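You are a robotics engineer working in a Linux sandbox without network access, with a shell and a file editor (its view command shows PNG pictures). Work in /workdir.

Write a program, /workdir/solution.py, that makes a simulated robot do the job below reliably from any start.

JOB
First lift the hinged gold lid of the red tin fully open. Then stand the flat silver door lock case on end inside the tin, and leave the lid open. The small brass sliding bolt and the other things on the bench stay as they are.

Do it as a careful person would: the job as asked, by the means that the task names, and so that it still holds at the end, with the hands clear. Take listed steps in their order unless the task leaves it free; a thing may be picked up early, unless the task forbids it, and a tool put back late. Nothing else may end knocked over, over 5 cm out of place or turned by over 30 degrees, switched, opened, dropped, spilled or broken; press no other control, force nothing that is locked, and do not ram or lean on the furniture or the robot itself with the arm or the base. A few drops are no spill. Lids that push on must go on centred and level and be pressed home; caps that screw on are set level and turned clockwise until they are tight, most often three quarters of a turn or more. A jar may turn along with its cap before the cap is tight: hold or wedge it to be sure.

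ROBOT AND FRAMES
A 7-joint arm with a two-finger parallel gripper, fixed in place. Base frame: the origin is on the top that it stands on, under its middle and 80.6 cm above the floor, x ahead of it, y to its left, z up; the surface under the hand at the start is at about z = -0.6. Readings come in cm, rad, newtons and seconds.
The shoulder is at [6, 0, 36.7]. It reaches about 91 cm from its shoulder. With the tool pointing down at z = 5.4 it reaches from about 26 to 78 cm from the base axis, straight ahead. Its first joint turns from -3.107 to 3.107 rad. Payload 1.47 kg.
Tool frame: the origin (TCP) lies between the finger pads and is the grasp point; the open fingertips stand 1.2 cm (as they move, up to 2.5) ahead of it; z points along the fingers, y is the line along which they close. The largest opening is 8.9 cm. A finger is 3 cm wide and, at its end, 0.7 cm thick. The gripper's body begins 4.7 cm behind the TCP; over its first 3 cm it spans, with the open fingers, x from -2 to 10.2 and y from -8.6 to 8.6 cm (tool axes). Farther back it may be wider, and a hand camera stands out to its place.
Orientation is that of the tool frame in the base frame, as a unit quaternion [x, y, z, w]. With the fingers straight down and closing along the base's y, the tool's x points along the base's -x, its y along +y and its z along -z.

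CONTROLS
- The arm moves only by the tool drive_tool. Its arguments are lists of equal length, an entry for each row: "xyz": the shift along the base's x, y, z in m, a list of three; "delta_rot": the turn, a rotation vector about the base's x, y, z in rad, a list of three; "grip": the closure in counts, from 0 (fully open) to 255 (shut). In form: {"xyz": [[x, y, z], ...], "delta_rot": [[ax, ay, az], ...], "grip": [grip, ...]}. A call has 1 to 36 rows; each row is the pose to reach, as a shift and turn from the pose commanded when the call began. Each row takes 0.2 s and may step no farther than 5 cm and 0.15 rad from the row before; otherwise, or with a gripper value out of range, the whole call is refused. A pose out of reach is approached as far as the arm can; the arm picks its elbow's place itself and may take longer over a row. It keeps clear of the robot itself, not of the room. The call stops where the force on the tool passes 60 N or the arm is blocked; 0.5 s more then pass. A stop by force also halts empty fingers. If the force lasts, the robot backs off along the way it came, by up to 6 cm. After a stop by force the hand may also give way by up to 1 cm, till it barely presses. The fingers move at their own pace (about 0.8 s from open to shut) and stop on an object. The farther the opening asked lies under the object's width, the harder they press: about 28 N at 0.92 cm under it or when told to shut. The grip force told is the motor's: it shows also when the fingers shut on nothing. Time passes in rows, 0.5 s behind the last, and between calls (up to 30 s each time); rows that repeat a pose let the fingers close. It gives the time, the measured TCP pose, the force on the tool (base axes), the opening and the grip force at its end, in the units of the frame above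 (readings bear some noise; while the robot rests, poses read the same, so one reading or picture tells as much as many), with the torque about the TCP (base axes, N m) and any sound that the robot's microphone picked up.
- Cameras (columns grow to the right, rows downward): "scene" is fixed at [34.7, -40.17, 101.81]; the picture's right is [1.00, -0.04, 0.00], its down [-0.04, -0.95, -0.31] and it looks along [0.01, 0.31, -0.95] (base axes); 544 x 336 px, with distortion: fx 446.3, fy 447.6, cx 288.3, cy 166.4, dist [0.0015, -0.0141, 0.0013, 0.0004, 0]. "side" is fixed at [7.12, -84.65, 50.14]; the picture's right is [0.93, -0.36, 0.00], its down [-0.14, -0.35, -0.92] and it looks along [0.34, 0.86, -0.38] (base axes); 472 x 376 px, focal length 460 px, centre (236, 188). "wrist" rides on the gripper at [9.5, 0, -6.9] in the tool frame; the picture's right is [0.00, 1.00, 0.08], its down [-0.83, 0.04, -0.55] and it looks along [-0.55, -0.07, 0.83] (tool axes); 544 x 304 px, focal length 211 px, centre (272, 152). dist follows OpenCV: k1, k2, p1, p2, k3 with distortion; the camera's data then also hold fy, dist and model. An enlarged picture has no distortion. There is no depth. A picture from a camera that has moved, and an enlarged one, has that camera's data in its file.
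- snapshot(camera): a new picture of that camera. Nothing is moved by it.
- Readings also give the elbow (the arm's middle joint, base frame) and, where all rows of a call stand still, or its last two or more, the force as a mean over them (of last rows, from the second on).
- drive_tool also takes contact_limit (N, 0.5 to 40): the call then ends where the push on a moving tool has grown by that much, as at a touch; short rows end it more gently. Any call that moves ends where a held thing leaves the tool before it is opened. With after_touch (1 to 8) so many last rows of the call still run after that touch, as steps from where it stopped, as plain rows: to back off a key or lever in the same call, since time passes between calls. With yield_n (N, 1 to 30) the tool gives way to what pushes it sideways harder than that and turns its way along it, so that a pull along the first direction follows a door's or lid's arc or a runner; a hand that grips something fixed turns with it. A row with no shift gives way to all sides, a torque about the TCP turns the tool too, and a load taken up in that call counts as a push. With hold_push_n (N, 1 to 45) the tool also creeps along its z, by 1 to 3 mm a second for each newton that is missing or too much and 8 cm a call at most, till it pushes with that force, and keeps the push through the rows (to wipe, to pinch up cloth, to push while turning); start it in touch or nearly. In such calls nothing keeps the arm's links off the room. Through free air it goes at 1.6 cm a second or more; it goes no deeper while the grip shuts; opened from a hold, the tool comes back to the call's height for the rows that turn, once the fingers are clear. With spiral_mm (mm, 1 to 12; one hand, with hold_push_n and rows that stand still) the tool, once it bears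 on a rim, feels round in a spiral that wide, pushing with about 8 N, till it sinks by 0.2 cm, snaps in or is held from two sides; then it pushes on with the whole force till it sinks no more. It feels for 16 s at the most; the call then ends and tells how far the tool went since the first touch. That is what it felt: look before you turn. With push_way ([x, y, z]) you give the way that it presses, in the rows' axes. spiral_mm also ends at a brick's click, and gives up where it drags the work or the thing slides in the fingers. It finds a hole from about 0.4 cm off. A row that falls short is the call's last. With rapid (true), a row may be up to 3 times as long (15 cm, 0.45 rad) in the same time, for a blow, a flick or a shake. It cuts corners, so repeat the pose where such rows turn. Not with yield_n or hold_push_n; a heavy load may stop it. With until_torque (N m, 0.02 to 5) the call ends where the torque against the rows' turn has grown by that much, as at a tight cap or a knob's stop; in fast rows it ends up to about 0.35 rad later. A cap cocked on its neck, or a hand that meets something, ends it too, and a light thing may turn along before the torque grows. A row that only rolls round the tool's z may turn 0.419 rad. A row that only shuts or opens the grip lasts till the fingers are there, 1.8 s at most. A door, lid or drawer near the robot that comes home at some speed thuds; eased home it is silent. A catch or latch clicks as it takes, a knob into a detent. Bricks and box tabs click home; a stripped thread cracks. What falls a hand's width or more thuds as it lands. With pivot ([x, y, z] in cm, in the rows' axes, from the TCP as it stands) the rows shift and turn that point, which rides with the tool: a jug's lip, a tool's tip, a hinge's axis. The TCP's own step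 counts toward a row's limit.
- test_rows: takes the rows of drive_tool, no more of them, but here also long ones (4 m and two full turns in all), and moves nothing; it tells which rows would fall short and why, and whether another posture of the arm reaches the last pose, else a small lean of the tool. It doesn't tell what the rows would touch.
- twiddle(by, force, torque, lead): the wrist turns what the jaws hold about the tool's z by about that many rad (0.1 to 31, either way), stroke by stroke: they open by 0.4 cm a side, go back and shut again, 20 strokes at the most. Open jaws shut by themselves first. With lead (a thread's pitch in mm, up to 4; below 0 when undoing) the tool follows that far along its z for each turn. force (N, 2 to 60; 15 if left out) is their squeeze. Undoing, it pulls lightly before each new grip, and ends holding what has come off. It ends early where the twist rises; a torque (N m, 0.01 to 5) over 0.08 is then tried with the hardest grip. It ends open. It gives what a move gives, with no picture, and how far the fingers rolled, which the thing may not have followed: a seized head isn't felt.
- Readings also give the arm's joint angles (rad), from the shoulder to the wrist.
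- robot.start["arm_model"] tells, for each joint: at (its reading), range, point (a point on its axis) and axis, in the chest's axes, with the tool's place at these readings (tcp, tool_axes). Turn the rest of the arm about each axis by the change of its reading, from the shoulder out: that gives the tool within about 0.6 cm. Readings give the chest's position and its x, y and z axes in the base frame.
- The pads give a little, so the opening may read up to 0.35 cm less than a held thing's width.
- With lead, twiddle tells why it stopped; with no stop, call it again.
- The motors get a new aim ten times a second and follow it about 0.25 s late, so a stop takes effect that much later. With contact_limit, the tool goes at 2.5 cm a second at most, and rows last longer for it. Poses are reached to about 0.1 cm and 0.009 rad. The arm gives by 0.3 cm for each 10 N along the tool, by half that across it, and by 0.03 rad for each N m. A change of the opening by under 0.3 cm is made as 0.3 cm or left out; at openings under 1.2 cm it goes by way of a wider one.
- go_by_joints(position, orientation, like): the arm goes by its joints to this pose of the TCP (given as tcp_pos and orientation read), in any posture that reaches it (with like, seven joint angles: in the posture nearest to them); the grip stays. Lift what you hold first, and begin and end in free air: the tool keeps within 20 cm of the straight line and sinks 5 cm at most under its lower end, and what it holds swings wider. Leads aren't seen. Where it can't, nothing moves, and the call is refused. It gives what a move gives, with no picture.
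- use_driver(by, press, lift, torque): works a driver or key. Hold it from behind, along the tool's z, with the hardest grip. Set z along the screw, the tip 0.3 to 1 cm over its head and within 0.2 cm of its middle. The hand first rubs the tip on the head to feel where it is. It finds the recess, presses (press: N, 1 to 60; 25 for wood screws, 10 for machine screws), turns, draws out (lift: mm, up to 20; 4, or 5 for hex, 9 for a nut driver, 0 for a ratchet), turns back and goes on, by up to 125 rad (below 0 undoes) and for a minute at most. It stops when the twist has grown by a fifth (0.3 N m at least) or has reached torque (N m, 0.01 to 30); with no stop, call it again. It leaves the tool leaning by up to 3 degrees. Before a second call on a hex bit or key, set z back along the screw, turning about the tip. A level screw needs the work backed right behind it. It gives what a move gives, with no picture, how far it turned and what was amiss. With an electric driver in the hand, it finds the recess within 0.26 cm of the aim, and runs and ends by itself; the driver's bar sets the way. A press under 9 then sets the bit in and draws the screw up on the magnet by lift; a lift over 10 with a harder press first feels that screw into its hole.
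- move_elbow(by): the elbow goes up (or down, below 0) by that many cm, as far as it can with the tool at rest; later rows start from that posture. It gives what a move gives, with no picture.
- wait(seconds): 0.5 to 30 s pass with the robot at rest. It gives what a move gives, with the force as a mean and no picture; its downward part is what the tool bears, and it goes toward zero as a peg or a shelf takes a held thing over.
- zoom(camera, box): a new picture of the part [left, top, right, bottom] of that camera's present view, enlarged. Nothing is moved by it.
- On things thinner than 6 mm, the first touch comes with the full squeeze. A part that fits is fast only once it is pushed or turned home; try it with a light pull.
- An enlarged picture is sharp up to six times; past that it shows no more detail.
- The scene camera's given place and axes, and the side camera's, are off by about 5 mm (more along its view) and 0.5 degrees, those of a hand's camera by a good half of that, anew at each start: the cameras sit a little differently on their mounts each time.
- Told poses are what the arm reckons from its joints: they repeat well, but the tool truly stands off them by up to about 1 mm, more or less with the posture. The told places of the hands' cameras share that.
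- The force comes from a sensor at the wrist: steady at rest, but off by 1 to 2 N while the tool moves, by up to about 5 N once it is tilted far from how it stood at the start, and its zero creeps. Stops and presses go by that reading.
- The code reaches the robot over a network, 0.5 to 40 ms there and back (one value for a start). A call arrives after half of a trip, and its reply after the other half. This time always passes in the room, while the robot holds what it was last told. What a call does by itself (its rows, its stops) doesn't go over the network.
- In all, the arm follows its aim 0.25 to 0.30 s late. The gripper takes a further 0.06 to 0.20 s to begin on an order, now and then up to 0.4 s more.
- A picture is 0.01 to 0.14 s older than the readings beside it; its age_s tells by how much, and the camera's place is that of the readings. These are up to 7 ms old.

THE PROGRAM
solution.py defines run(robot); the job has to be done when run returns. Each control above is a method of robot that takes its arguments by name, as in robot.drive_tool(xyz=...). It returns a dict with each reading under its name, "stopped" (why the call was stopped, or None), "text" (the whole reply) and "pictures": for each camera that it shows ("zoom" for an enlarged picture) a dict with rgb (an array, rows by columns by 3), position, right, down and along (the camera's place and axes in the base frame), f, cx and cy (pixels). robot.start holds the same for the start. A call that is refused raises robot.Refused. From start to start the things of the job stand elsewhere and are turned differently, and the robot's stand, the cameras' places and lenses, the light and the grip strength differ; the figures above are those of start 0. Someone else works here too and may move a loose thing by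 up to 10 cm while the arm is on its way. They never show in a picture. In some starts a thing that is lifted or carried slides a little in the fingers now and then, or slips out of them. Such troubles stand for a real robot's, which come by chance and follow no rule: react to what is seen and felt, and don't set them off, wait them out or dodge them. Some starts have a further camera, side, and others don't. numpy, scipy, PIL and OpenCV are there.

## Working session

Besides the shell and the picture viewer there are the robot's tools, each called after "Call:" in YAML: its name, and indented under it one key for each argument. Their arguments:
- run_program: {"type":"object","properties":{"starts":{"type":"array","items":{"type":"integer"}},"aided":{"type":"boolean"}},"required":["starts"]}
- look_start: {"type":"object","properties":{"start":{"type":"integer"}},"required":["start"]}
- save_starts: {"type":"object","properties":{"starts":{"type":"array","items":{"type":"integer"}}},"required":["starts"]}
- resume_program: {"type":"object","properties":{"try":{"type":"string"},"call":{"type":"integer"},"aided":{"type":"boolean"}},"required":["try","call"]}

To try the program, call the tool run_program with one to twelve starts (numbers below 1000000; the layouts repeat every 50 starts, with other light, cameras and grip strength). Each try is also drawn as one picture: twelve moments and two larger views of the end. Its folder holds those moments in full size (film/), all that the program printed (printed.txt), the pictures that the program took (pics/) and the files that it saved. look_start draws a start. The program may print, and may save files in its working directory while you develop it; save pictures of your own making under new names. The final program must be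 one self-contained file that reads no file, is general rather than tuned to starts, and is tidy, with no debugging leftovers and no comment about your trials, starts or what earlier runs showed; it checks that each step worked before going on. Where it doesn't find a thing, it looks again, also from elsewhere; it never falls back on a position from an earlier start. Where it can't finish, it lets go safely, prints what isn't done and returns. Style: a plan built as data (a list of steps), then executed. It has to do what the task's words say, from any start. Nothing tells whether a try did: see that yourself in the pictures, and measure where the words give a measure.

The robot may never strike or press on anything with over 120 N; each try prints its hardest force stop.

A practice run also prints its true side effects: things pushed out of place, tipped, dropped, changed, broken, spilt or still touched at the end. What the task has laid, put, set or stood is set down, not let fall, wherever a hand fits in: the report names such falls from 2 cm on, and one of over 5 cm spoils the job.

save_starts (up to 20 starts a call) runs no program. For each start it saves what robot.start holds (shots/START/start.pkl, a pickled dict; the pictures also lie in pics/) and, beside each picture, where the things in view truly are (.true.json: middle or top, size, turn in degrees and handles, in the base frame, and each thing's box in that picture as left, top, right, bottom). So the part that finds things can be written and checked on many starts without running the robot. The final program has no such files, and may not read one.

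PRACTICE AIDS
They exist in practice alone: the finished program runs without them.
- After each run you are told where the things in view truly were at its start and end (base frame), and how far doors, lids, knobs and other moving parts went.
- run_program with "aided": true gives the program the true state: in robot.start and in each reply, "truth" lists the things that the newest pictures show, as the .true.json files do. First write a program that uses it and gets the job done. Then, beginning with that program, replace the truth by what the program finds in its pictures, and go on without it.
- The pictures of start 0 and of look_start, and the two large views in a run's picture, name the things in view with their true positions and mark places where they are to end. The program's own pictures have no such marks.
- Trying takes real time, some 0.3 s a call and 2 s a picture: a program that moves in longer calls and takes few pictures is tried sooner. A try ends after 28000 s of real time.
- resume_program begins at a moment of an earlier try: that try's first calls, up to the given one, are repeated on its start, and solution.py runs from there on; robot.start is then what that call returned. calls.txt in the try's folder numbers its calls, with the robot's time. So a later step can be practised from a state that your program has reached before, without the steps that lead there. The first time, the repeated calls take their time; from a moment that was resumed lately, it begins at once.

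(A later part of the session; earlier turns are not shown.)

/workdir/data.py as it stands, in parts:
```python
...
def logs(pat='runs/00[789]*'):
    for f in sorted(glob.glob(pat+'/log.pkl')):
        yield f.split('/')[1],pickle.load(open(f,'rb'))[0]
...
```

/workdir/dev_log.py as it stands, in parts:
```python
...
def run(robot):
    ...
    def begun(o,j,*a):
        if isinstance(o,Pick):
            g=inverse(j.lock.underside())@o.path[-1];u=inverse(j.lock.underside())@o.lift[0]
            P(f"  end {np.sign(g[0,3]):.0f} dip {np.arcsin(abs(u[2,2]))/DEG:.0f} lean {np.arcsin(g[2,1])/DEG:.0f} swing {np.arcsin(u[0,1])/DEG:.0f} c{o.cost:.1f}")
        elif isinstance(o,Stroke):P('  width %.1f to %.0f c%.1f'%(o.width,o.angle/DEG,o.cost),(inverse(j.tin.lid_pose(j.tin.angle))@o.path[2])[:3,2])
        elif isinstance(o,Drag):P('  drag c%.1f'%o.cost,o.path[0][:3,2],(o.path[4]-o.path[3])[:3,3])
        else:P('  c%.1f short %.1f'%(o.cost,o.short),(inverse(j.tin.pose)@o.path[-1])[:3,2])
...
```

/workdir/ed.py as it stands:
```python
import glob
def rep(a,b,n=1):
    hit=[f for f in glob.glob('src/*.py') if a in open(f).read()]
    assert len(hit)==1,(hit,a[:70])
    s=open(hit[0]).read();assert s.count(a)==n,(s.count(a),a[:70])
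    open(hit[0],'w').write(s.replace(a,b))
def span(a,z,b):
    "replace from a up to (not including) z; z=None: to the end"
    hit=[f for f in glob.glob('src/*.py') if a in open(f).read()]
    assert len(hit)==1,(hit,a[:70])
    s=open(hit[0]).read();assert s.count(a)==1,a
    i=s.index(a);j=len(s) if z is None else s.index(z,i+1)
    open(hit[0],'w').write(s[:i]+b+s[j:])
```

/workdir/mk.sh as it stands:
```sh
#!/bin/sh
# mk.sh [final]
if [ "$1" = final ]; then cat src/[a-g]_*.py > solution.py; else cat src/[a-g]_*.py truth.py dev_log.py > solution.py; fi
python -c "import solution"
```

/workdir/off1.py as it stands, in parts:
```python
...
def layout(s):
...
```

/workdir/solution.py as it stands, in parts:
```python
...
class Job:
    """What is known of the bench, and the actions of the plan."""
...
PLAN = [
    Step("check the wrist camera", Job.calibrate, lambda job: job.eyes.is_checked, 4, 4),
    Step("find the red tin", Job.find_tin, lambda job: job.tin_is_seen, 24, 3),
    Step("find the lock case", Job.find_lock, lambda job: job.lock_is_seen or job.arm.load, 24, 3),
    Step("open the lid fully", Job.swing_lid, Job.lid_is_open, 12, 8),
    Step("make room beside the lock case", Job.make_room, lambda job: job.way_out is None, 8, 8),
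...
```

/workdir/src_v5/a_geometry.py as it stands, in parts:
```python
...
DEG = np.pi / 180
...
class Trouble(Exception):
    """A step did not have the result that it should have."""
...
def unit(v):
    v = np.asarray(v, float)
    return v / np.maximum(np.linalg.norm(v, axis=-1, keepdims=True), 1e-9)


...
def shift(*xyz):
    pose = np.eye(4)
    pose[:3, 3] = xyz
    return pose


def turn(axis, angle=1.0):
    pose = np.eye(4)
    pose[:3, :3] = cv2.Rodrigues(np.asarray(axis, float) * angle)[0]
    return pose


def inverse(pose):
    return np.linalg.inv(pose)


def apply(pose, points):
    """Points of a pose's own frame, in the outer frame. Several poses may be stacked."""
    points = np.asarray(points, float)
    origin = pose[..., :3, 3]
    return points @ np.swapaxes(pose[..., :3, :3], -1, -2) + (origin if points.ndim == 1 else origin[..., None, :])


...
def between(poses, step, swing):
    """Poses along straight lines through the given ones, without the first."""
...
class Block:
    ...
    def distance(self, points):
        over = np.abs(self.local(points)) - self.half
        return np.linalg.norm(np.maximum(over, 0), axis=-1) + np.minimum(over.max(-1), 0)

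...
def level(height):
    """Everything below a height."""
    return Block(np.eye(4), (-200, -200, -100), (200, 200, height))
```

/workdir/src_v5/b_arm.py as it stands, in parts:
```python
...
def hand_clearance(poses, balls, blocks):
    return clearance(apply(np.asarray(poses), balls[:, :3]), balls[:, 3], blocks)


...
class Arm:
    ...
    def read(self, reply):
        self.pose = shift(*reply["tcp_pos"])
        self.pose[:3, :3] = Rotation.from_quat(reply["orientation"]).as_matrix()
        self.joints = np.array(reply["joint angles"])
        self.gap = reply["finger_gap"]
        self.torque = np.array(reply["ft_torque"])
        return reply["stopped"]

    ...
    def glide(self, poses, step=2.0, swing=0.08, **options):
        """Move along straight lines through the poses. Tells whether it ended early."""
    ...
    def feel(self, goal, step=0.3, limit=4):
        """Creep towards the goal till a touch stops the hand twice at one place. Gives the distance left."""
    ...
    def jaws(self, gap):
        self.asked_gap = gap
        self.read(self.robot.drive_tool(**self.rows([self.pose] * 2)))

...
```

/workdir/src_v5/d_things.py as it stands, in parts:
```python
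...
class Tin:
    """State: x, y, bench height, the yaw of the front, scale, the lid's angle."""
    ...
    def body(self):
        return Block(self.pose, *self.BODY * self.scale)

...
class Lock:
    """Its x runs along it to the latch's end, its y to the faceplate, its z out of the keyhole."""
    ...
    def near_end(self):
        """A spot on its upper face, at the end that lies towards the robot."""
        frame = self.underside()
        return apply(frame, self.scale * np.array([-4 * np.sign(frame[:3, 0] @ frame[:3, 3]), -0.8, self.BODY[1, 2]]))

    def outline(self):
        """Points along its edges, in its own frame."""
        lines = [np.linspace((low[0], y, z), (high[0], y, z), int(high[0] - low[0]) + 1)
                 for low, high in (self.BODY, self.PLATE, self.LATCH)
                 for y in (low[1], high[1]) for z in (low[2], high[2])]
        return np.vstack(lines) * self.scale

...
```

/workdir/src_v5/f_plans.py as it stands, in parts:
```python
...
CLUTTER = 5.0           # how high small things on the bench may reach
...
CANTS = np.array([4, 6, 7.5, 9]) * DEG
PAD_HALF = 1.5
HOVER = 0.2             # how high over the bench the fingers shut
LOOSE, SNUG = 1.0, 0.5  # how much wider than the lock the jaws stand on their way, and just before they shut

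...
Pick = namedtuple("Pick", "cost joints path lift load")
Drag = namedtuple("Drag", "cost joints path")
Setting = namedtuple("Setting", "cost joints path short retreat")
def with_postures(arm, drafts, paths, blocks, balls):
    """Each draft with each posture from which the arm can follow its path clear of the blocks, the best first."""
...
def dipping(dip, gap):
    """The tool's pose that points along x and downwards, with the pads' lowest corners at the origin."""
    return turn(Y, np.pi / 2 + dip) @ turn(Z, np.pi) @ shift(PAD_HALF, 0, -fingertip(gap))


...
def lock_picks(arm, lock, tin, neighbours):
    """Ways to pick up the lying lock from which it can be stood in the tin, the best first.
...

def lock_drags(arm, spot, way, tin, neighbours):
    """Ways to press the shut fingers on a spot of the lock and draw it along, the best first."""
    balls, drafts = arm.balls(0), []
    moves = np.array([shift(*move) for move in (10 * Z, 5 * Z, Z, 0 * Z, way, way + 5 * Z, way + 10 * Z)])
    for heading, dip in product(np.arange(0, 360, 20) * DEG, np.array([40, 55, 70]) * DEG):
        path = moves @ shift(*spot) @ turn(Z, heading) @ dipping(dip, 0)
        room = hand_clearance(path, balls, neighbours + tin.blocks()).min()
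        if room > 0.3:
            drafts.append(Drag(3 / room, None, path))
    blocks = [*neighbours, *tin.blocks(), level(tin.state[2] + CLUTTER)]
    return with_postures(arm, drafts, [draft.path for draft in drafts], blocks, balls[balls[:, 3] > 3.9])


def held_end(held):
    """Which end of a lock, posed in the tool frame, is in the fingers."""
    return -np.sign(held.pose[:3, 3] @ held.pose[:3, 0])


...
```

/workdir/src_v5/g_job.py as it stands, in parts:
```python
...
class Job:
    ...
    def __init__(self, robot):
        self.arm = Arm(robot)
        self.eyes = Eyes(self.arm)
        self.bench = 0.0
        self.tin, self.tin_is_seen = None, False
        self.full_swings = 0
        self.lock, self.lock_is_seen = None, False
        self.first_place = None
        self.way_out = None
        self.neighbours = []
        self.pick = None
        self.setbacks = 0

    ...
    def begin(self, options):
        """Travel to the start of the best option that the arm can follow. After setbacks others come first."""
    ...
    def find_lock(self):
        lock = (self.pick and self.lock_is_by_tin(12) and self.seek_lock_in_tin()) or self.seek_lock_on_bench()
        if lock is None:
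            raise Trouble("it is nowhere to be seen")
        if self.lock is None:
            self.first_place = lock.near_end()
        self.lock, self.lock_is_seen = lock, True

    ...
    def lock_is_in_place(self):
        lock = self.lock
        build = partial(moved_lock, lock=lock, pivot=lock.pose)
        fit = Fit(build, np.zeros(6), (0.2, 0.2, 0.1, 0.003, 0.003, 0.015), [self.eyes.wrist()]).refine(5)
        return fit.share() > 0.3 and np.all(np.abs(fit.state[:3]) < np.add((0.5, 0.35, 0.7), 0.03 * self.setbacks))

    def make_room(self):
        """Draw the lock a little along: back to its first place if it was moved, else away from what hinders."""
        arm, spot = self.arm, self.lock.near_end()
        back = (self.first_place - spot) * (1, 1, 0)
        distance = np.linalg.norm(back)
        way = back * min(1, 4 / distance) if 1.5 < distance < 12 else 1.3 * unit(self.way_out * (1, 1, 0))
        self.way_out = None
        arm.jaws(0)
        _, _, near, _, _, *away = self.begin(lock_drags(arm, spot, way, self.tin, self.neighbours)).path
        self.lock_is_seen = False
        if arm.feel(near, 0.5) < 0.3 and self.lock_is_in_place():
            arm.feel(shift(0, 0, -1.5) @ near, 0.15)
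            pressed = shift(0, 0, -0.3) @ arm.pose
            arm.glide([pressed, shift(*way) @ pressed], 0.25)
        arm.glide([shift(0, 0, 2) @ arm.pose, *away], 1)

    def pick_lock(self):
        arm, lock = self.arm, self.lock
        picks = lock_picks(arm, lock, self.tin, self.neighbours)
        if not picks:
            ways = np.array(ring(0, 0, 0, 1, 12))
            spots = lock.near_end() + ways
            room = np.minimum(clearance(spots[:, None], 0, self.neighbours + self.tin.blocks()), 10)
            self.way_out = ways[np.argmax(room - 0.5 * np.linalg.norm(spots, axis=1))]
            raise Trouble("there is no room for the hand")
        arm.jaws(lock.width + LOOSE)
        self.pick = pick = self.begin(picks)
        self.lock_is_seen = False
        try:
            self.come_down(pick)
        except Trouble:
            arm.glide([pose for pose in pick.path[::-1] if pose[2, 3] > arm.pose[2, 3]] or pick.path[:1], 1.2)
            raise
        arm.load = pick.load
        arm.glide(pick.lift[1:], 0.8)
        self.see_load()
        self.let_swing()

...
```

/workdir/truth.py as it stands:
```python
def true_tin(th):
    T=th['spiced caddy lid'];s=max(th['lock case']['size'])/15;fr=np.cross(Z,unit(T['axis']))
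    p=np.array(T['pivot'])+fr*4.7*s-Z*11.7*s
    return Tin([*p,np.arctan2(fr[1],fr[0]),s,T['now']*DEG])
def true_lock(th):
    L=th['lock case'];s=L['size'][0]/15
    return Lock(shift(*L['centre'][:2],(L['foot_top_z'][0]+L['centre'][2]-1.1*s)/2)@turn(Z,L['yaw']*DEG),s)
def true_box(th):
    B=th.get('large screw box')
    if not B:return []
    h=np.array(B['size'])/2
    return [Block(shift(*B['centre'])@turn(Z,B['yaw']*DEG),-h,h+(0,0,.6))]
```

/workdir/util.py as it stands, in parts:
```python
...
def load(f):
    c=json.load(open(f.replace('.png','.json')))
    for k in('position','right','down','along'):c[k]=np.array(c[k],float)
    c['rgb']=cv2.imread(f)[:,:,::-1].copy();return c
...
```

```bash
cd /workdir && cat > e45.py <<'E'
from ed import *
rep('''Drag = namedtuple("Drag", "cost joints path")''','''Drag = namedtuple("Drag", "cost joints path opening press")''')
rep('''PAD_HALF = 1.5
''','''PAD_HALF = 1.5
FORK = 1.8              # the opening with which the fingers pass over the faceplate
''')
span('def lock_drags(','def held_end(','''def lock_holds(lock):
    """Ways to get a hold on the lying lock: (tool pose, opening on the way there, how deep to press, cost).

    A pinch of the faceplate's end is sure. Pressing on the lock needs less room, but the fingers may slide.
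    """
    holds, upwards = [], 0 if lock.pose[2, 2] > 0 else np.pi
    for end, dip, lean in product((-1, 1), np.array([32, 42, 55]) * DEG, np.arange(-28, 29, 14) * DEG):
        spot = lock.pose @ shift(*lock.scale * (Lock.PLATE.mean(0) + 6.7 * end * X))
        pose = spot @ turn(Z, np.pi if end > 0 else 0) @ turn(X, upwards + lean) @ dipping(dip, 0)
        holds.append((pose, FORK, 0.0, 8 * abs(lean) + 5 * abs(dip - 50 * DEG)))
    for heading, dip in product(np.arange(0, 360, 20) * DEG, np.array([40, 55, 70]) * DEG):
        holds.append((shift(*lock.near_end() - 0.5 * Z) @ turn(Z, heading) @ dipping(dip, 0), 0.0, 1.0, 15))
    return holds


def lock_drags(arm, lock, way, tin, neighbours):
    """Ways to draw the lock along the bench, the best first."""
    drafts = []
    moves = np.array([shift(*move) for move in (10 * Z, 5 * Z, 2 * Z, 0 * Z, way, way + 5 * Z, way + 10 * Z)])
    for pose, opening, press, cost in lock_holds(lock):
        room = hand_clearance(between(moves @ pose, 1, 1), arm.balls(opening), neighbours + tin.blocks()).min()
        if room > 0.3:
            drafts.append(Drag(cost + 2 / room, None, moves @ pose, opening, press))
    blocks, balls = [*neighbours, *tin.blocks(), level(tin.state[2] + CLUTTER)], arm.balls(0)
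    return with_postures(arm, drafts, [draft.path for draft in drafts], blocks, balls[balls[:, 3] > 3.9])


''')
span('    def make_room(self):','    def pick_lock(self):','''    def make_room(self):
        """Draw the lock a little along: back to where it lay if it was moved, else away from what hinders."""
        arm, lock = self.arm, self.lock
        if not 1.5 < np.linalg.norm((self.free_place - lock.near_end())[:2]) < 12:
            self.free_place = lock.near_end() + 1.3 * unit(self.way_out)
        way = (self.free_place - lock.near_end()) * (1, 1, 0)
        way /= max(np.linalg.norm(way) / 4, 1)
        self.way_out = None
        arm.jaws(FORK)
        drag = self.begin(lock_drags(arm, lock, way, self.tin, self.neighbours))
        _, _, near, seat, _, *away = drag.path
        self.lock_is_seen = False
        arm.jaws(drag.opening)
        try:
            if arm.feel(near, 0.5) > 0.3 or not self.lock_is_in_place():
                raise Trouble("the lock case is not where it was")
            arm.feel(seat, 0.15)
            arm.jaws(0)
            held = shift(0, 0, -drag.press) @ arm.pose
            arm.glide([held, shift(*way) @ held], 0.25, contact_limit=25)
            self.lock = Lock(shift(*way) @ lock.pose, lock.scale)
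            if not self.lock_is_in_place():
                raise Trouble("the lock case did not follow the fingers")
        finally:
            arm.jaws(drag.opening)
            arm.glide([shift(0, 0, 2) @ arm.pose, *away], 1)

''')
rep('self.first_place = None','self.free_place = None')
rep('self.first_place = lock.near_end()','self.free_place = lock.near_end()')
E
python e45.py && sed -i "s/P('  drag c%.1f'%o.cost,o.path\[0\]\[:3,2\]/P('  drag c%.1f open %.1f'%(o.cost,o.opening),o.path[0][:3,2],o.path[0][2,1].round(2)/" dev_log.py && ./mk.sh && cat src/a_geometry.py | sed -n 1,110p; cat off1.py | head -40
```

```text
"""Open the hinged lid of the red tin, then stand the lock case on end inside it.

Lengths are in cm and angles in rad. A pose is a 4 x 4 matrix in the base frame.
The things are found by fitting edge models to pictures of the wrist camera, and
every grasp is chosen among many by reach and by clearance.
"""
from collections import Counter, deque, namedtuple
from contextlib import suppress
from functools import partial
from itertools import islice, product, takewhile

import cv2
import numpy as np
from scipy import ndimage
from scipy.optimize import least_squares
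from scipy.spatial.transform import Rotation

X, Y, Z = np.eye(3)
DEG = np.pi / 180
RANDOM = np.random.default_rng(0)


class Trouble(Exception):
    """A step did not have the result that it should have."""


# ---------------------------------------------------------------- geometry

def unit(v):
    v = np.asarray(v, float)
    return v / np.maximum(np.linalg.norm(v, axis=-1, keepdims=True), 1e-9)


def wrap(angle):
    return (angle + np.pi) % (2 * np.pi) - np.pi


def shift(*xyz):
    pose = np.eye(4)
    pose[:3, 3] = xyz
    return pose


def turn(axis, angle=1.0):
    pose = np.eye(4)
    pose[:3, :3] = cv2.Rodrigues(np.asarray(axis, float) * angle)[0]
    return pose


def inverse(pose):
    return np.linalg.inv(pose)


def apply(pose, points):
    """Points of a pose's own frame, in the outer frame. Several poses may be stacked."""
    points = np.asarray(points, float)
    origin = pose[..., :3, 3]
    return points @ np.swapaxes(pose[..., :3, :3], -1, -2) + (origin if points.ndim == 1 else origin[..., None, :])


def difference(a, b):
    """The shift and the rotation vector that lead from pose a to pose b."""
    rotation = b[..., :3, :3] @ np.swapaxes(a[..., :3, :3], -1, -2)
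    return b[..., :3, 3] - a[..., :3, 3], Rotation.from_matrix(rotation).as_rotvec()


def separation(a, b):
    return np.linalg.norm(b[:3, 3] - a[:3, 3])


def track_length(points):
    return np.linalg.norm(np.diff(points, axis=-2), axis=-1).sum(-1)


def between(poses, step, swing):
    """Poses along straight lines through the given ones, without the first."""
    path = []
    for a, b in zip(poses, poses[1:]):
        way, rotation = difference(a, b)
        count = int(max(np.linalg.norm(way) / step, np.linalg.norm(rotation) / swing)) + 1
        for part in np.arange(1, count + 1) / count:
            pose = turn(rotation, part) @ a
            pose[:3, 3] = a[:3, 3] + part * way
            path.append(pose)
    return path


class Block:
    """A box between two corners, which are given in the frame of a pose."""

    def __init__(self, pose, low, high):
        low, high = np.asarray(low, float), np.asarray(high, float)
        self.pose = pose @ shift(*(low + high) / 2)
        self.half = np.abs(high - low) / 2

    def local(self, points):
        return (points - self.pose[:3, 3]) @ self.pose[:3, :3]

    def corners(self):
        return apply(self.pose, np.array(list(product((-1, 1), repeat=3))) * self.half)

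    def distance(self, points):
        over = np.abs(self.local(points)) - self.half
        return np.linalg.norm(np.maximum(over, 0), axis=-1) + np.minimum(over.max(-1), 0)

    def hides(self, points, eye, grow=-0.04):
        """Which of the points this block hides from the eye."""
        start = self.local(points)
        way = self.local(eye) - start
        way[np.abs(way) < 1e-9] = 1e-9
exec(open('data.py').read())
def layout(s):
    class r:start=pickle.load(open(f'shots/{s}/start.pkl','rb'))
    th={}
    for f in glob.glob(f'shots/{s}/pics/*.true.json'):
        for t in json.load(open(f))['things']: th[t['name']]=t
    for f in sorted(glob.glob(f'runs/*_start{s}/log.pkl'))[-1:]:
        for e in pickle.load(open(f,'rb'))[0]:
            for t in e['truth']: th.setdefault(t['name'],t)
    return Arm(r),th
def pinfo(p,lock):
    g=inverse(lock.pose)@p.path[-1];u=inverse(lock.pose)@p.lift[0]
    return f"end {np.sign(g[0,3]):.0f} dip {np.arcsin(abs(u[2,2]))/DEG:.0f} lean {np.arcsin(g[2,1])/DEG:.0f} swing {np.arcsin(u[0,1])/DEG:.0f} slant {np.linalg.norm((p.path[0]-p.path[-1])[:2,3]):.0f} {np.linalg.norm((p.lift[0]-p.lift[-1])[:2,3]):.0f} c{p.cost:.1f}"
if __name__=='__main__':
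  for s in [int(a) for a in sys.argv[1:]] or range(40):
    A,th=layout(s);tin=true_tin(th);lock=true_lock(th);box=true_box(th)
    tin=Tin([*tin.state[:5],Tin.FULLY_OPEN]);t1=time.time()
    P=lock_picks(A,lock,tin,box)
    print(s,'box' if box else '',pinfo(P[0],lock) if P else 'NOPICK',len(P),'%.1f'%(time.time()-t1))
```

```bash
cd /workdir && cat > off6.py <<'E'
exec(open('off1.py').read().split("if __name__")[0])
def foot(t,m=0):return ((t['centre'][0],t['centre'][1]),(t['size'][0]+2*m,t['size'][1]+2*m),t['yaw'])
def hit(a,b):return cv2.rotatedRectangleIntersection(a,b)[0]!=0
rng=np.random.default_rng(1)
lock_settings=lambda *a:[Setting(3,0,0,0,0)]
for s in map(int,sys.argv[1:]):
    A,th=layout(s);tin=true_tin(th);box=true_box(th);tin=Tin([*tin.state[:5],Tin.FULLY_OPEN]);o=[]
    others=[t for n,t in th.items() if 'size' in t and 'centre' in t and 'yaw' in t and not n.startswith('lock')]
    first=true_lock(th).near_end()
    while len(o)<5:
        L=dict(th['lock case']);a=rng.uniform(0,6.28);d=rng.uniform(3,8)*np.array([np.cos(a),np.sin(a),0]);L['centre']=L['centre']+d;L['yaw']+=rng.uniform(-1,1)*8
        if any(hit(foot(L,.3),foot(t)) for t in others):continue
        lock=true_lock({'lock case':L})
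        if box and box[0].distance(apply(lock.pose,lock.outline())).min()<.3:continue
        P=lock_picks(A,lock,tin,box)
        way=(first-lock.near_end())*(1,1,0);way/=max(np.linalg.norm(way)/4,1);t0=time.time()
        D=lock_drags(A,lock,way,tin,box);ds='%s%.0f'%('P' if D[0].opening else 'F',D[0].cost) if D else 'NONE'
        o.append(ds if P else 'NO(r%.0f,box%.1f,tin%.1f)%s'%(np.linalg.norm(lock.pose[:2,3]-(6,0)),box[0].distance(apply(lock.pose,(-5,2.6,1))) if box else 99,tin.body().distance(apply(lock.pose,(-5,-2.6,1))),ds))
    print(s,*o,'%.1fs'%(time.time()-t0),flush=True)
E
nproc; seq 0 39 | OMP_NUM_THREADS=1 xargs -P 4 -n 10 python off6.py | sort -n
```

```text
2
0 P6 NO(r65,box2.2,tin32.9)P11 P6 P6 NO(r64,box2.1,tin32.2)F16 0.4s
1 P2 NO(r74,box3.3,tin34.0)P8 P9 P4 P2 0.6s
2 P2 P2 P3 P2 P2 0.6s
3 P2 P2 P2 P3 P3 0.5s
4 P6 P3 P2 P7 P6 0.5s
5 P2 P2 P2 P3 P2 0.6s
6 P5 P3 P7 NO(r73,box3.6,tin27.4)F16 NO(r71,box1.6,tin26.1)F16 0.4s
7 P7 P9 P6 P3 NO(r65,box1.6,tin32.2)P6 0.5s
8 P2 P4 P2 P2 P2 0.6s
9 P6 P2 P2 P4 P3 0.2s
10 P2 P3 P3 P2 P2 0.5s
11 P6 P6 P6 P6 P6 0.4s
12 F17 F17 NO(r68,box3.2,tin16.5)F16 NO(r68,box1.4,tin18.0)F17 P11 0.6s
13 P3 P6 P3 P2 P2 0.6s
14 NO(r70,box0.7,tin22.7)P10 P3 P11 P2 P2 0.6s
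15 P5 P5 NO(r73,box1.4,tin24.1)F16 P5 P5 0.5s
16 P2 NO(r75,box0.5,tin39.4)F17 P6 P7 P3 0.5s
17 P4 P8 P7 P3 P7 0.4s
18 P4 P3 P2 P2 P3 0.6s
19 P3 P6 P7 P7 NO(r68,box1.6,tin42.8)F16 0.2s
20 P9 NO(r69,box2.6,tin44.1)F16 NO(r59,box2.9,tin38.6)F16 P7 P9 0.5s
21 P8 P7 NO(r81,box2.2,tin29.2)F16 NO(r84,box1.3,tin31.8)F17 F17 0.5s
22 P7 P6 P6 P6 P6 0.4s
23 P2 P2 P2 P2 P2 0.6s
24 P4 P6 P2 P3 NO(r85,box0.8,tin40.6)P10 0.4s
25 P2 P8 P3 P8 P2 0.5s
26 P2 P3 P4 P2 P2 0.5s
27 P7 P8 P5 NO(r84,box0.6,tin18.9)F18 P7 0.4s
28 P4 P3 P6 P3 P5 0.4s
29 NO(r70,box3.0,tin27.6)F16 P4 P3 P7 NO(r69,box2.6,tin26.6)F16 0.4s
30 P5 P2 NO(r68,box3.3,tin37.5)F16 P3 P7 0.5s
31 P7 P8 NO(r86,box1.7,tin32.6)F18 P9 P7 0.5s
32 P2 P2 P2 P3 P5 0.5s
33 P7 P2 P6 P3 P6 0.5s
34 P7 P2 P2 P2 NO(r87,box3.4,tin32.6)NONE 0.4s
35 P3 P2 P5 P7 P6 0.5s
36 P2 NO(r69,box1.9,tin15.6)F16 P2 P2 P2 0.5s
37 P2 P2 P2 P2 P2 0.5s
38 NO(r61,box1.8,tin14.2)F17 P9 P7 P5 NO(r60,box3.0,tin12.7)F17 0.4s
39 P2 P2 P3 P3 NO(r76,box1.0,tin33.8)F16 0.2s
```

```bash
cd /workdir && cat > off7.py <<'E'
exec(open('off1.py').read().split("if __name__")[0])
n=0
for name,l in logs('runs/0*'):
    n+=1
    E=[e for e in l if 'th' in e and 'lock case' in e['th'] and not e.get('load')]
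    for ea,eb in zip(E,E[1:]):
        a,b=ea['th']['lock case'],eb['th']['lock case']
        d=np.array(b['centre'])-a['centre']
        if np.linalg.norm(d)>1.5 and abs(d[2])<2:
            box=true_box(E[-1]['th']);o=[]
            for t in (a,b):
                lock=true_lock({'lock case':t});o.append('%.1f'%box[0].distance(apply(lock.pose,lock.outline())).min() if box else '-')
            print(name,ea['step'],eb['step'],turn(Z,-a['yaw']*DEG)[:3,:3]@d,b['yaw']-a['yaw'],o)
print(n)
E
python off7.py
```

```text
Traceback (most recent call last):
  File "/workdir/off7.py", line 13, in <module>
    print(name,ea['step'],eb['step'],turn(Z,-a['yaw']*DEG)[:3,:3]@d,b['yaw']-a['yaw'],o)
               ~~^^^^^^^^
KeyError: 'step'
```

```bash
cd /workdir && sed -i "s/ea\['step'\],eb\['step'\]/ea.get('step'),eb.get('step')/" off7.py && python off7.py
```

```text
008_start10 None None [2.97 1.01 0.  ] 2.0 ['1.0', '1.3']
009_start27 None None [ 7.77 -0.96  0.  ] 4.0 ['2.5', '4.9']
009_start3 None None [-6.22  0.52  0.  ] -1.0 ['2.4', '3.1']
009_start37 None None [-6.64  1.73  0.  ] -5.0 ['1.1', '2.3']
012_start1 find_tin pick_lock [ 3.99 -1.35  0.  ] 2.0 ['1.8', '3.4']
012_start6 find_tin pick_lock [-2.82 -1.03  0.  ] -1.0 ['1.7', '1.6']
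015_start0 pick_lock find_lock [ 3.57 -1.43  0.  ] 0.0 ['2.8', '4.1']
015_start0 find_lock pick_lock [8.11 2.26 0.  ] 3.0 ['4.1', '3.3']
015_start13 pick_lock find_lock [ 3.63 -1.2   0.  ] 2.0 ['1.5', '4.0']
016_start19 pick_lock find_lock [ 8.45 -2.65  0.5 ] 0.0 ['0.6', '4.4']
018_start14 find_tin pick_lock [7.   0.26 0.  ] 2.0 ['1.4', '1.9']
018_start3 find_tin pick_lock [-7.48 -0.51  0.  ] -1.0 ['2.4', '4.1']
020_start25 find_tin pick_lock [ 5.12 -0.81  0.  ] 3.0 ['1.5', '3.1']
026_start37 find_tin pick_lock [-2.93 -0.8   0.  ] -1.0 ['1.1', '2.9']
029_start38 find_tin pick_lock [7.93 3.75 0.  ] 2.0 ['5.9', '4.3']
029_start39 find_tin pick_lock [-6.56  1.28  0.  ] -4.0 ['2.3', '2.2']
029_start77 find_tin pick_lock [-6.19 -0.46  0.  ] -3.0 ['2.5', '3.0']
029_start82 find_tin pick_lock [ 4.5  -0.83  0.  ] 3.0 ['1.2', '3.3']
032_start15 pick_lock find_lock [ 1.63 -0.04  0.  ] 5.0 ['1.0', '0.9']
032_start27 pick_lock find_tin [-4.86  1.82  0.  ] 11.0 ['2.8', '0.3']
033_start124 find_lock pick_lock [ 2.83 -1.37  0.  ] 4.0 ['0.9', '3.3']
033_start134 find_tin pick_lock [ 2.89 -0.69  0.  ] 2.0 ['2.3', '3.1']
033_start27 pick_lock find_tin [-4.77 -1.39  0.  ] 8.0 ['2.5', '3.4']
77
```

```bash
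cd /workdir && cat > off8.py <<'E'
exec(open('off1.py').read().split("if __name__")[0])
def foot(t,m=0):return ((t['centre'][0],t['centre'][1]),(t['size'][0]+2*m,t['size'][1]+2*m),t['yaw'])
def hit(a,b):return cv2.rotatedRectangleIntersection(a,b)[0]!=0
rng=np.random.default_rng(1)
lock_settings=lambda *a:[Setting(3,0,0,0,0)]
cases=[];n=0
for s in map(int,sys.argv[2:]):
    A,th=layout(s);tin=true_tin(th);box=true_box(th);tin=Tin([*tin.state[:5],Tin.FULLY_OPEN]);k=0
    others=[t for n_,t in th.items() if 'size' in t and 'centre' in t and 'yaw' in t and not n_.startswith('lock')]
    while k<10:
        L=dict(th['lock case']);a=rng.uniform(0,6.28);d=rng.uniform(3,9)*np.array([np.cos(a),np.sin(a),0]);L['centre']=L['centre']+d;L['yaw']+=rng.uniform(-1,1)*5
        if any(hit(foot(L,.3),foot(t)) for t in others):continue
        lock=true_lock({'lock case':L})
        if box and box[0].distance(apply(lock.pose,lock.outline())).min()<1.0:continue
        k+=1;n+=1
        if not lock_picks(A,lock,tin,box):cases.append((s,L))
pickle.dump(cases,open(f'nopick{sys.argv[1]}.pkl','wb'));print(len(cases),'of',n)
E
export OMP_NUM_THREADS=1; python off8.py a $(seq 0 19) & python off8.py b $(seq 20 39); wait
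cat > off9.py <<'E'
exec(open('off1.py').read().split("if __name__")[0])
lock_settings=lambda *a:[Setting(3,0,0,0,0)]
if len(sys.argv)>1:exec(open(sys.argv[1]).read())
cases=pickle.load(open('nopicka.pkl','rb'))+pickle.load(open('nopickb.pkl','rb'));C=Counter();cache={}
for s,L in cases:
    if s not in cache:cache[s]=layout(s)
    A,th=cache[s];tin=true_tin(th);box=true_box(th);tin=Tin([*tin.state[:5],Tin.FULLY_OPEN]);lock=true_lock({'lock case':L})
    way=(true_lock(th).near_end()-lock.near_end())*(1,1,0);way/=max(np.linalg.norm(way)/4,1)
    D=lock_drags(A,lock,way,tin,box)
    if D:
        g=inverse(lock.pose)@D[0].path[3];ds='%s%.0f x%.0f z%s lean %.0f open %.1f'%('P' if D[0].opening else 'F',D[0].cost,g[0,3],g[:3,2],np.arcsin(g[2,1])/DEG,D[0].opening)
    else:ds='NONE'
    C[ds[0]]+=1
    print(s,'r%.0f ear-box %.1f %.1f'%(np.linalg.norm(lock.pose[:2,3]-(6,0)),*[box[0].distance(apply(lock.pose,(x,2.6,1))) for x in(-6.7,6.7)]),ds)
print(C)
E
cat > h1.py <<'E'
def lock_holds(lock):
    holds, upwards = [], 0 if lock.pose[2, 2] > 0 else np.pi
    for end, dip, lean, skew in product((-1, 1), np.array([32, 50]) * DEG, np.arange(-28, 29, 14) * DEG,np.arange(-40, 41, 20) * DEG):
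        spot = lock.pose @ shift(*lock.scale * (Lock.PLATE.mean(0) + 6.7 * end * X))
        pose = spot @ turn(Z, skew+(np.pi if end > 0 else 0)) @ turn(X, upwards + lean) @ dipping(dip, 0)
        holds.append((pose, 1.5+.8*abs(lean)+1.4*abs(skew), 0.0, 8 * abs(lean) +6*abs(skew)+ 5 * abs(dip - 50 * DEG)))
    for heading, dip in product(np.arange(0, 360, 20) * DEG, np.array([40, 55, 70]) * DEG):
        holds.append((shift(*lock.near_end() - 0.5 * Z) @ turn(Z, heading) @ dipping(dip, 0), 0.0, 1.0, 25))
    return holds
E
python off9.py | tail -1; python off9.py h1.py
```

```text
25 of 200
18 of 200
Counter({'F': 30, 'P': 12, 'N': 1})
0 r66 ear-box 2.1 8.8 P10 x-6 z[ 0.48  0.56 -0.68] lean -28 open 2.4
0 r64 ear-box 2.1 7.4 P10 x-6 z[ 0.48  0.56 -0.68] lean -28 open 2.4
5 r66 ear-box 15.3 8.2 P2 x-8 z[ 0.64 -0.   -0.77] lean 0 open 1.5
6 r71 ear-box 1.4 12.4 F26 x-4 z[ 0.1   0.33 -0.94] lean 0 open 0.0
6 r71 ear-box 1.5 12.0 F26 x-4 z[ 0.21  0.27 -0.94] lean 0 open 0.0
6 r73 ear-box 1.9 12.1 F26 x-4 z[ 0.4   0.41 -0.82] lean 0 open 0.0
7 r71 ear-box 1.9 11.8 F26 x-4 z[ 0.21  0.53 -0.82] lean 0 open 0.0
7 r71 ear-box 1.7 12.4 F26 x-4 z[ 0.16  0.55 -0.82] lean 0 open 0.0
11 r70 ear-box 2.0 7.5 P12 x-6 z[ 0.48  0.56 -0.68] lean -28 open 2.4
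12 r71 ear-box 1.9 7.5 F27 x-4 z[ 0.22  0.26 -0.94] lean 0 open 0.0
12 r72 ear-box 1.4 9.1 F27 x-4 z[ 0.09  0.33 -0.94] lean 0 open 0.0
12 r68 ear-box 1.8 6.4 F26 x-4 z[-0.08  0.57 -0.82] lean 0 open 0.0
12 r71 ear-box 2.7 9.3 F27 x-4 z[ 0.17  0.29 -0.94] lean 0 open 0.0
15 r73 ear-box 2.6 9.6 P7 x-8 z[ 0.64  0.36 -0.68] lean -28 open 1.9
16 r75 ear-box 1.9 10.0 P12 x-7 z[ 0.71  0.52 -0.47] lean -28 open 2.4
17 r78 ear-box 1.4 11.8 F26 x-4 z[ 0.53  0.55 -0.64] lean 0 open 0.0
17 r78 ear-box 2.1 13.4 F27 x-4 z[ 0.47  0.61 -0.64] lean 0 open 0.0
19 r67 ear-box 1.9 8.7 P13 x-8 z[ 0.71  0.52 -0.47] lean -28 open 2.4
20 r70 ear-box 2.0 12.1 P16 x-7 z[ 0.49  0.74 -0.47] lean -28 open 2.9
20 r59 ear-box 2.5 5.7 P12 x-6 z[ 0.26  0.69 -0.68] lean -28 open 2.9
20 r69 ear-box 1.8 10.8 F26 x-4 z[ 0.14  0.56 -0.82] lean 0 open 0.0
21 r84 ear-box 1.7 8.8 P18 x-7 z[ 0.49  0.74 -0.47] lean -28 open 2.9
21 r84 ear-box 1.1 8.0 F27 x-5 z[ 0.56  0.53 -0.64] lean 0 open 0.0
22 r76 ear-box 1.6 10.6 P15 x-8 z[ 0.71  0.52 -0.47] lean -28 open 2.4
22 r76 ear-box 2.2 10.5 P8 x-7 z[ 0.64  0.36 -0.68] lean -28 open 1.9
24 r87 ear-box 1.3 11.2 F29 x-5 z[ 0.76  0.1  -0.64] lean 0 open 0.0
25 r62 ear-box 12.9 7.5 P1 x-7 z[ 0.64 -0.   -0.77] lean 0 open 1.5
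25 r63 ear-box 13.4 9.1 P4 x-7 z[ 0.64 -0.19 -0.74] lean 14 open 1.7
25 r63 ear-box 13.3 8.5 P3 x-7 z[ 0.64  0.   -0.77] lean 0 open 1.5
27 r83 ear-box 2.0 5.9 P12 x-7 z[ 0.48  0.56 -0.68] lean -28 open 2.4
27 r76 ear-box 2.0 3.1 P13 x-7 z[ 0.48  0.56 -0.68] lean -28 open 2.4
27 r84 ear-box 1.6 6.6 F27 x-5 z[ 0.65  0.4  -0.64] lean 0 open 0.0
29 r69 ear-box 2.3 13.0 P8 x-8 z[ 0.64  0.36 -0.68] lean -28 open 1.9
30 r66 ear-box 1.7 7.8 P10 x-7 z[ 0.64  0.36 -0.68] lean -28 open 1.9
31 r85 ear-box 1.5 7.1 F27 x-5 z[ 0.67  0.36 -0.64] lean 0 open 0.0
31 r88 ear-box 2.8 10.8 P13 x-7 z[ 0.71  0.52 -0.47] lean -28 open 2.4
31 r76 ear-box 2.4 2.3 P9 x-6 z[ 0.48  0.56 -0.68] lean -28 open 2.4
31 r86 ear-box 2.9 8.5 P11 x-8 z[ 0.65  0.55 -0.53] lean 0 open 2.5
34 r86 ear-box 2.5 12.5 P10 x-7 z[ 0.85  0.25 -0.47] lean -28 open 1.9
34 r87 ear-box 2.0 11.7 NONE
34 r87 ear-box 2.8 11.5 P11 x-7 z[ 0.85  0.25 -0.47] lean -28 open 1.9
38 r67 ear-box 2.1 12.1 F26 x-4 z[ 0.11  0.32 -0.94] lean 0 open 0.0
38 r59 ear-box 2.3 5.3 F27 x-4 z[ 0.15  0.31 -0.94] lean 0 open 0.0
Counter({'P': 24, 'F': 18, 'N': 1})
```

```bash
cd /workdir && cat > h1.py <<'E'
def lock_holds(lock):
    holds, upwards = [], 0 if lock.pose[2, 2] > 0 else np.pi
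    for x,head, dip, lean in product(np.linspace(-6.7,6.7,7),(0,np.pi), np.array([35, 50,70]) * DEG, np.array([-14,0,14]) * DEG):
        spot = lock.pose @ shift(*lock.scale * (Lock.PLATE.mean(0) + x * X))
        pose = spot @ turn(Z, head) @ turn(X, upwards + lean) @ dipping(dip, 0)
        holds.append((pose, 1.4, 0.0, 12 * abs(lean) + 5 * abs(dip - 50 * DEG)+(abs(x)<6)))
    for heading, dip in product(np.arange(0, 360, 20) * DEG, np.array([40, 55, 70]) * DEG):
        holds.append((shift(*lock.near_end() - 0.5 * Z) @ turn(Z, heading) @ dipping(dip, 0), 0.0, 1.0, 25))
    return holds
E
python off9.py h1.py
```

```text
0 r66 ear-box 2.1 8.8 P7 x7 z[ 0.34  0.23 -0.91] lean -14 open 1.4
0 r64 ear-box 2.1 7.4 P10 x7 z[ 0.34  0.23 -0.91] lean -14 open 1.4
5 r66 ear-box 15.3 8.2 P2 x-8 z[ 0.64 -0.   -0.77] lean 0 open 1.4
6 r71 ear-box 1.4 12.4 P5 x7 z[ 0.34  0.   -0.94] lean 0 open 1.4
6 r71 ear-box 1.5 12.0 P4 x7 z[ 0.34 -0.   -0.94] lean 0 open 1.4
6 r73 ear-box 1.9 12.1 P5 x6 z[ 0.64  0.19 -0.74] lean -14 open 1.4
7 r71 ear-box 1.9 11.8 P4 x7 z[ 0.34 -0.   -0.94] lean 0 open 1.4
7 r71 ear-box 1.7 12.4 P4 x7 z[ 0.34 -0.   -0.94] lean 0 open 1.4
11 r70 ear-box 2.0 7.5 F26 x-4 z[ 0.43  0.38 -0.82] lean 0 open 0.0
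12 r71 ear-box 1.9 7.5 P9 x8 z[ 0.34  0.23 -0.91] lean -14 open 1.4
12 r72 ear-box 1.4 9.1 P7 x7 z[ 0.64  0.19 -0.74] lean -14 open 1.4
12 r68 ear-box 1.8 6.4 P5 x8 z[ 0.34  0.   -0.94] lean 0 open 1.4
12 r71 ear-box 2.7 9.3 P5 x7 z[ 0.64  0.19 -0.74] lean -14 open 1.4
15 r73 ear-box 2.6 9.6 F26 x-4 z[ 0.41  0.41 -0.82] lean 0 open 0.0
16 r75 ear-box 1.9 10.0 F26 x-4 z[ 0.39  0.42 -0.82] lean 0 open 0.0
17 r78 ear-box 1.4 11.8 F26 x-4 z[ 0.53  0.55 -0.64] lean 0 open 0.0
17 r78 ear-box 2.1 13.4 P12 x1 z[ 0.34  0.23 -0.91] lean -14 open 1.4
19 r67 ear-box 1.9 8.7 P7 x7 z[ 0.34  0.23 -0.91] lean -14 open 1.4
20 r70 ear-box 2.0 12.1 P4 x7 z[ 0.34  0.   -0.94] lean 0 open 1.4
20 r59 ear-box 2.5 5.7 P7 x7 z[ 0.34  0.23 -0.91] lean -14 open 1.4
20 r69 ear-box 1.8 10.8 P3 x7 z[ 0.34  0.   -0.94] lean 0 open 1.4
21 r84 ear-box 1.7 8.8 F27 x-5 z[ 0.54  0.55 -0.64] lean 0 open 0.0
21 r84 ear-box 1.1 8.0 F27 x-5 z[ 0.56  0.53 -0.64] lean 0 open 0.0
22 r76 ear-box 1.6 10.6 F26 x-4 z[ 0.33  0.47 -0.82] lean 0 open 0.0
22 r76 ear-box 2.2 10.5 F26 x-4 z[ 0.36  0.45 -0.82] lean 0 open 0.0
24 r87 ear-box 1.3 11.2 F29 x-5 z[ 0.76  0.1  -0.64] lean 0 open 0.0
25 r62 ear-box 12.9 7.5 P1 x-7 z[ 0.64 -0.   -0.77] lean 0 open 1.4
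25 r63 ear-box 13.4 9.1 P3 x-0 z[ 0.64 -0.   -0.77] lean 0 open 1.4
25 r63 ear-box 13.3 8.5 P3 x-7 z[ 0.64  0.   -0.77] lean 0 open 1.4
27 r83 ear-box 2.0 5.9 F27 x-5 z[ 0.66  0.39 -0.64] lean 0 open 0.0
27 r76 ear-box 2.0 3.1 F26 x-5 z[ 0.65  0.4  -0.64] lean 0 open 0.0
27 r84 ear-box 1.6 6.6 F27 x-5 z[ 0.65  0.4  -0.64] lean 0 open 0.0
29 r69 ear-box 2.3 13.0 P3 x8 z[ 0.34  0.   -0.94] lean 0 open 1.4
30 r66 ear-box 1.7 7.8 P4 x7 z[ 0.34  0.   -0.94] lean 0 open 1.4
31 r85 ear-box 1.5 7.1 F27 x-5 z[ 0.67  0.36 -0.64] lean 0 open 0.0
31 r88 ear-box 2.8 10.8 F28 x-5 z[ 0.74  0.2  -0.64] lean 0 open 0.0
31 r76 ear-box 2.4 2.3 F27 x-4 z[ 0.5   0.27 -0.82] lean 0 open 0.0
31 r86 ear-box 2.9 8.5 F27 x-5 z[ 0.67  0.38 -0.64] lean 0 open 0.0
34 r86 ear-box 2.5 12.5 F28 x-5 z[ 0.73  0.24 -0.64] lean 0 open 0.0
34 r87 ear-box 2.0 11.7 NONE
34 r87 ear-box 2.8 11.5 F33 x-5 z[ 0.75  0.14 -0.64] lean 0 open 0.0
38 r67 ear-box 2.1 12.1 P3 x8 z[ 0.34  0.   -0.94] lean 0 open 1.4
38 r59 ear-box 2.3 5.3 P6 x8 z[ 0.34  0.23 -0.91] lean -14 open 1.4
Counter({'P': 24, 'F': 18, 'N': 1})
```

```bash
cd /workdir && cat > e46.py <<'E'
from ed import *
rep('''FORK = 1.8              # the opening with which the fingers pass over the faceplate
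''','')
span('    holds, upwards = [], 0 if','    for heading, dip in product(np.arange(0, 360, 20)','''    holds, upwards = [], 0 if lock.pose[2, 2] > 0 else np.pi
    attitudes = DEG * np.array(list(product((0, -20, 20, -35, 35, 180), (0, -14, 14, -28, 28), (32, 50, 70))))
    for end, (skew, lean, dip) in product((-1, 1), attitudes):
        spot = lock.pose @ shift(*lock.scale * (Lock.PLATE.mean(0) + 6.7 * end * X)) @ turn(Z, np.pi * (end > 0))
        aslant = abs(lean) + 1.5 * abs(np.sin(skew))
        pose = spot @ turn(Z, skew) @ turn(X, upwards + lean) @ dipping(dip, 0)
        holds.append((pose, 1.5 + aslant, 0.0, 8 * aslant + 5 * abs(dip - 55 * DEG)))
''')
rep('dipping(dip, 0), 0.0, 1.0, 15))','dipping(dip, 0), 0.0, 1.0, 20))')
rep('arm.jaws(FORK)','arm.jaws(2)')
E
python e46.py && ./mk.sh && python off9.py | grep -v " P[0-9]" ; grep -n "def true_lock" -A12 truth.py
```

```text
17 r78 ear-box 1.4 11.8 F21 x-4 z[ 0.53  0.55 -0.64] lean 0 open 0.0
17 r78 ear-box 2.1 13.4 F22 x-4 z[ 0.47  0.61 -0.64] lean 0 open 0.0
21 r84 ear-box 1.7 8.8 F22 x-5 z[ 0.54  0.55 -0.64] lean 0 open 0.0
21 r84 ear-box 1.1 8.0 F22 x-5 z[ 0.56  0.53 -0.64] lean 0 open 0.0
24 r87 ear-box 1.3 11.2 F24 x-5 z[ 0.76  0.1  -0.64] lean 0 open 0.0
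27 r84 ear-box 1.6 6.6 F22 x-5 z[ 0.65  0.4  -0.64] lean 0 open 0.0
31 r85 ear-box 1.5 7.1 F22 x-5 z[ 0.67  0.36 -0.64] lean 0 open 0.0
34 r87 ear-box 2.0 11.7 NONE
Counter({'P': 35, 'F': 7, 'N': 1})
5:def true_lock(th):
6-    L=th['lock case'];s=L['size'][0]/15
7-    return Lock(shift(*L['centre'][:2],(L['foot_top_z'][0]+L['centre'][2]-1.1*s)/2)@turn(Z,L['yaw']*DEG),s)
8-def true_box(th):
9-    B=th.get('large screw box')
10-    if not B:return []
11-    h=np.array(B['size'])/2
12-    return [Block(shift(*B['centre'])@turn(Z,B['yaw']*DEG),-h,h+(0,0,.6))]
```

Call:
resume_program:
  try: "033_start124"
  call: 183
  aided: true

```text
start 124: the program crashed; ended at 281 s after 0 calls; force stops 0; side effects: none; picture: runs/035_start124/film.png
truly, at the start (base frame, cm): spiced caddy lid middle [68.2, -8.7, 12.4], turned to 7.7 degrees (shut 0.0, open 105.0); lock case middle [75.9, 39.1, 0.2], turned 34.0 degrees
truly, at the end (base frame, cm): spiced caddy lid middle [63.4, -4.7, 16.3], turned to 103.1 degrees (shut 0.0, open 105.0); lock case middle [78.6, 39.4, 0.2], turned 39.0 degrees; bolt knob middle [63.7, 29.7, 0.4], slid to -0.0 (shut 0.0, open 3.2); barrel bolt middle [64.2, 29.4, 0.0], turned -23.0 degrees; grinding disc middle [64.1, 51.6, 7.6], turned 13.0 degrees; door spindle middle [80.1, 35.3, -0.5], turned 37.0 degrees; lock latch middle [78.7, 43.6, -0.1], slid to -0.0 (shut 0.0, open 1.2); large screw box middle [66.2, 50.8, 3.2], turned -9.0 degrees; door spindle middle [84.8, 33.7, -0.5], turned 68.0 degrees; blue clamp jaw middle [53.3, 22.2, 0.1], slid to -3.62 (shut -3.6, open 11.4); gauge fence middle [48.6, 29.9, 1.0], slid to 0.0 (shut 0.0, open 7.4); strap hinge leaf middle [48.0, 37.5, -0.8], turned to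 -0.0 degrees (shut 0.0, open 175.0); pencil gauge middle [45.9, 30.2, 0.9], turned -7.0 degrees; sliding clamp middle [54.9, 20.9, 0.1], turned -7.0 degrees; digital caliper middle [55.8, 11.4, -0.5], turned -7.0 degrees; caliper jaw middle [49.8, 13.4, -0.3], slid to -0.0 (shut 0.0, open 11.0)
truly, parts that move: spiced caddy lid turns from 0 (shut) to 105 (open) degrees: 7.7 at the start, 7.7 to 105 on the way, 103.1 at the end; caliper jaw slides from 0 (shut) to 110 (open) mm: -0 at the start, -0 to -0 on the way, -0 at the end; blue clamp jaw slides from -36 (shut) to 114 (open) mm: -36.2 at the start, -36.2 to -36.2 on the way, -36.2 at the end; top leg of the rule turns from 0 (shut) to 180 (open) degrees: 0 at the start, 0 to 0 on the way, 0 at the end; bolt knob slides from 0 (shut) to 32 (open) mm: -0 at the start, -0 to -0 on the way, -0 at the end; third leg of the rule turns from 0 (shut) to 180 (open) degrees: 0 at the start, 0 to 0 on the way, 0 at the end; second leg of the rule turns from 0 (shut) to 180 (open) degrees: 0 at the start, 0 to 0 on the way, 0 at the end; gauge fence slides from 0 (shut) to 74 (open) mm: 0 at the start, 0 to 0 on the way, 0 at the end
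Traceback (most recent call last):
  File "solution.py", line 1697, in run
    note(robot.start,'start')
    ~~~~^^^^^^^^^^^^^^^^^^^^^
  File "solution.py", line 1650, in note
    A=J[0].arm if J else Arm(robot)
                         ~~~^^^^^^^
  File "solution.py", line 285, in __init__
    self.camera = inverse(self.pose) @ camera_pose(robot.start["pictures"]["wrist"])
                                                   ~~~~~~~~~~~~~~~~~~~~~~~^^^^^^^^^
KeyError: 'wrist'
```

```bash
cd /workdir && cat > dev_force.py <<'E'
# dev: tow the lock next to a spindle (or towards the box) once, to try the tow and the blocked finger
_pl=Job.pick_lock;_n=[0];MODE='spindle'
def pick_lock(j):
    _n[0]+=1
    if _n[0]==1:
        first,lock=j.free_place,j.lock
        if MODE=='spindle':
            T=[t for t in j.arm.robot.snapshot(camera='wrist')['truth'] if t['name']=='door spindle']
            pts=np.vstack([apply(inverse(lock.pose)@shift(*t['centre'])@turn(Z,t['yaw']*DEG),np.outer(np.linspace(-.35,.35,9),X)*t['size'][0]) for t in T])
            d=(pts-(-4.3,-2.6*lock.scale-1.1,0))*(1,1,0);d=d[np.argmin(np.linalg.norm(d,axis=1))]
        else:d=np.array([-1.5,1.2,0])
        print('forced',d.round(1))
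        j.free_place=lock.near_end()+lock.pose[:3,:3]@d;j.way_out=lock.pose[:3,:3]@d
        try:j.make_room()
        finally:j.free_place=first
        return
    _pl(j)
PLAN[:]=[s._replace(act=pick_lock) if s.act is _pl else s for s in PLAN]
E
./mk.sh && cat dev_force.py >> solution.py
```

```text
(no output)
```

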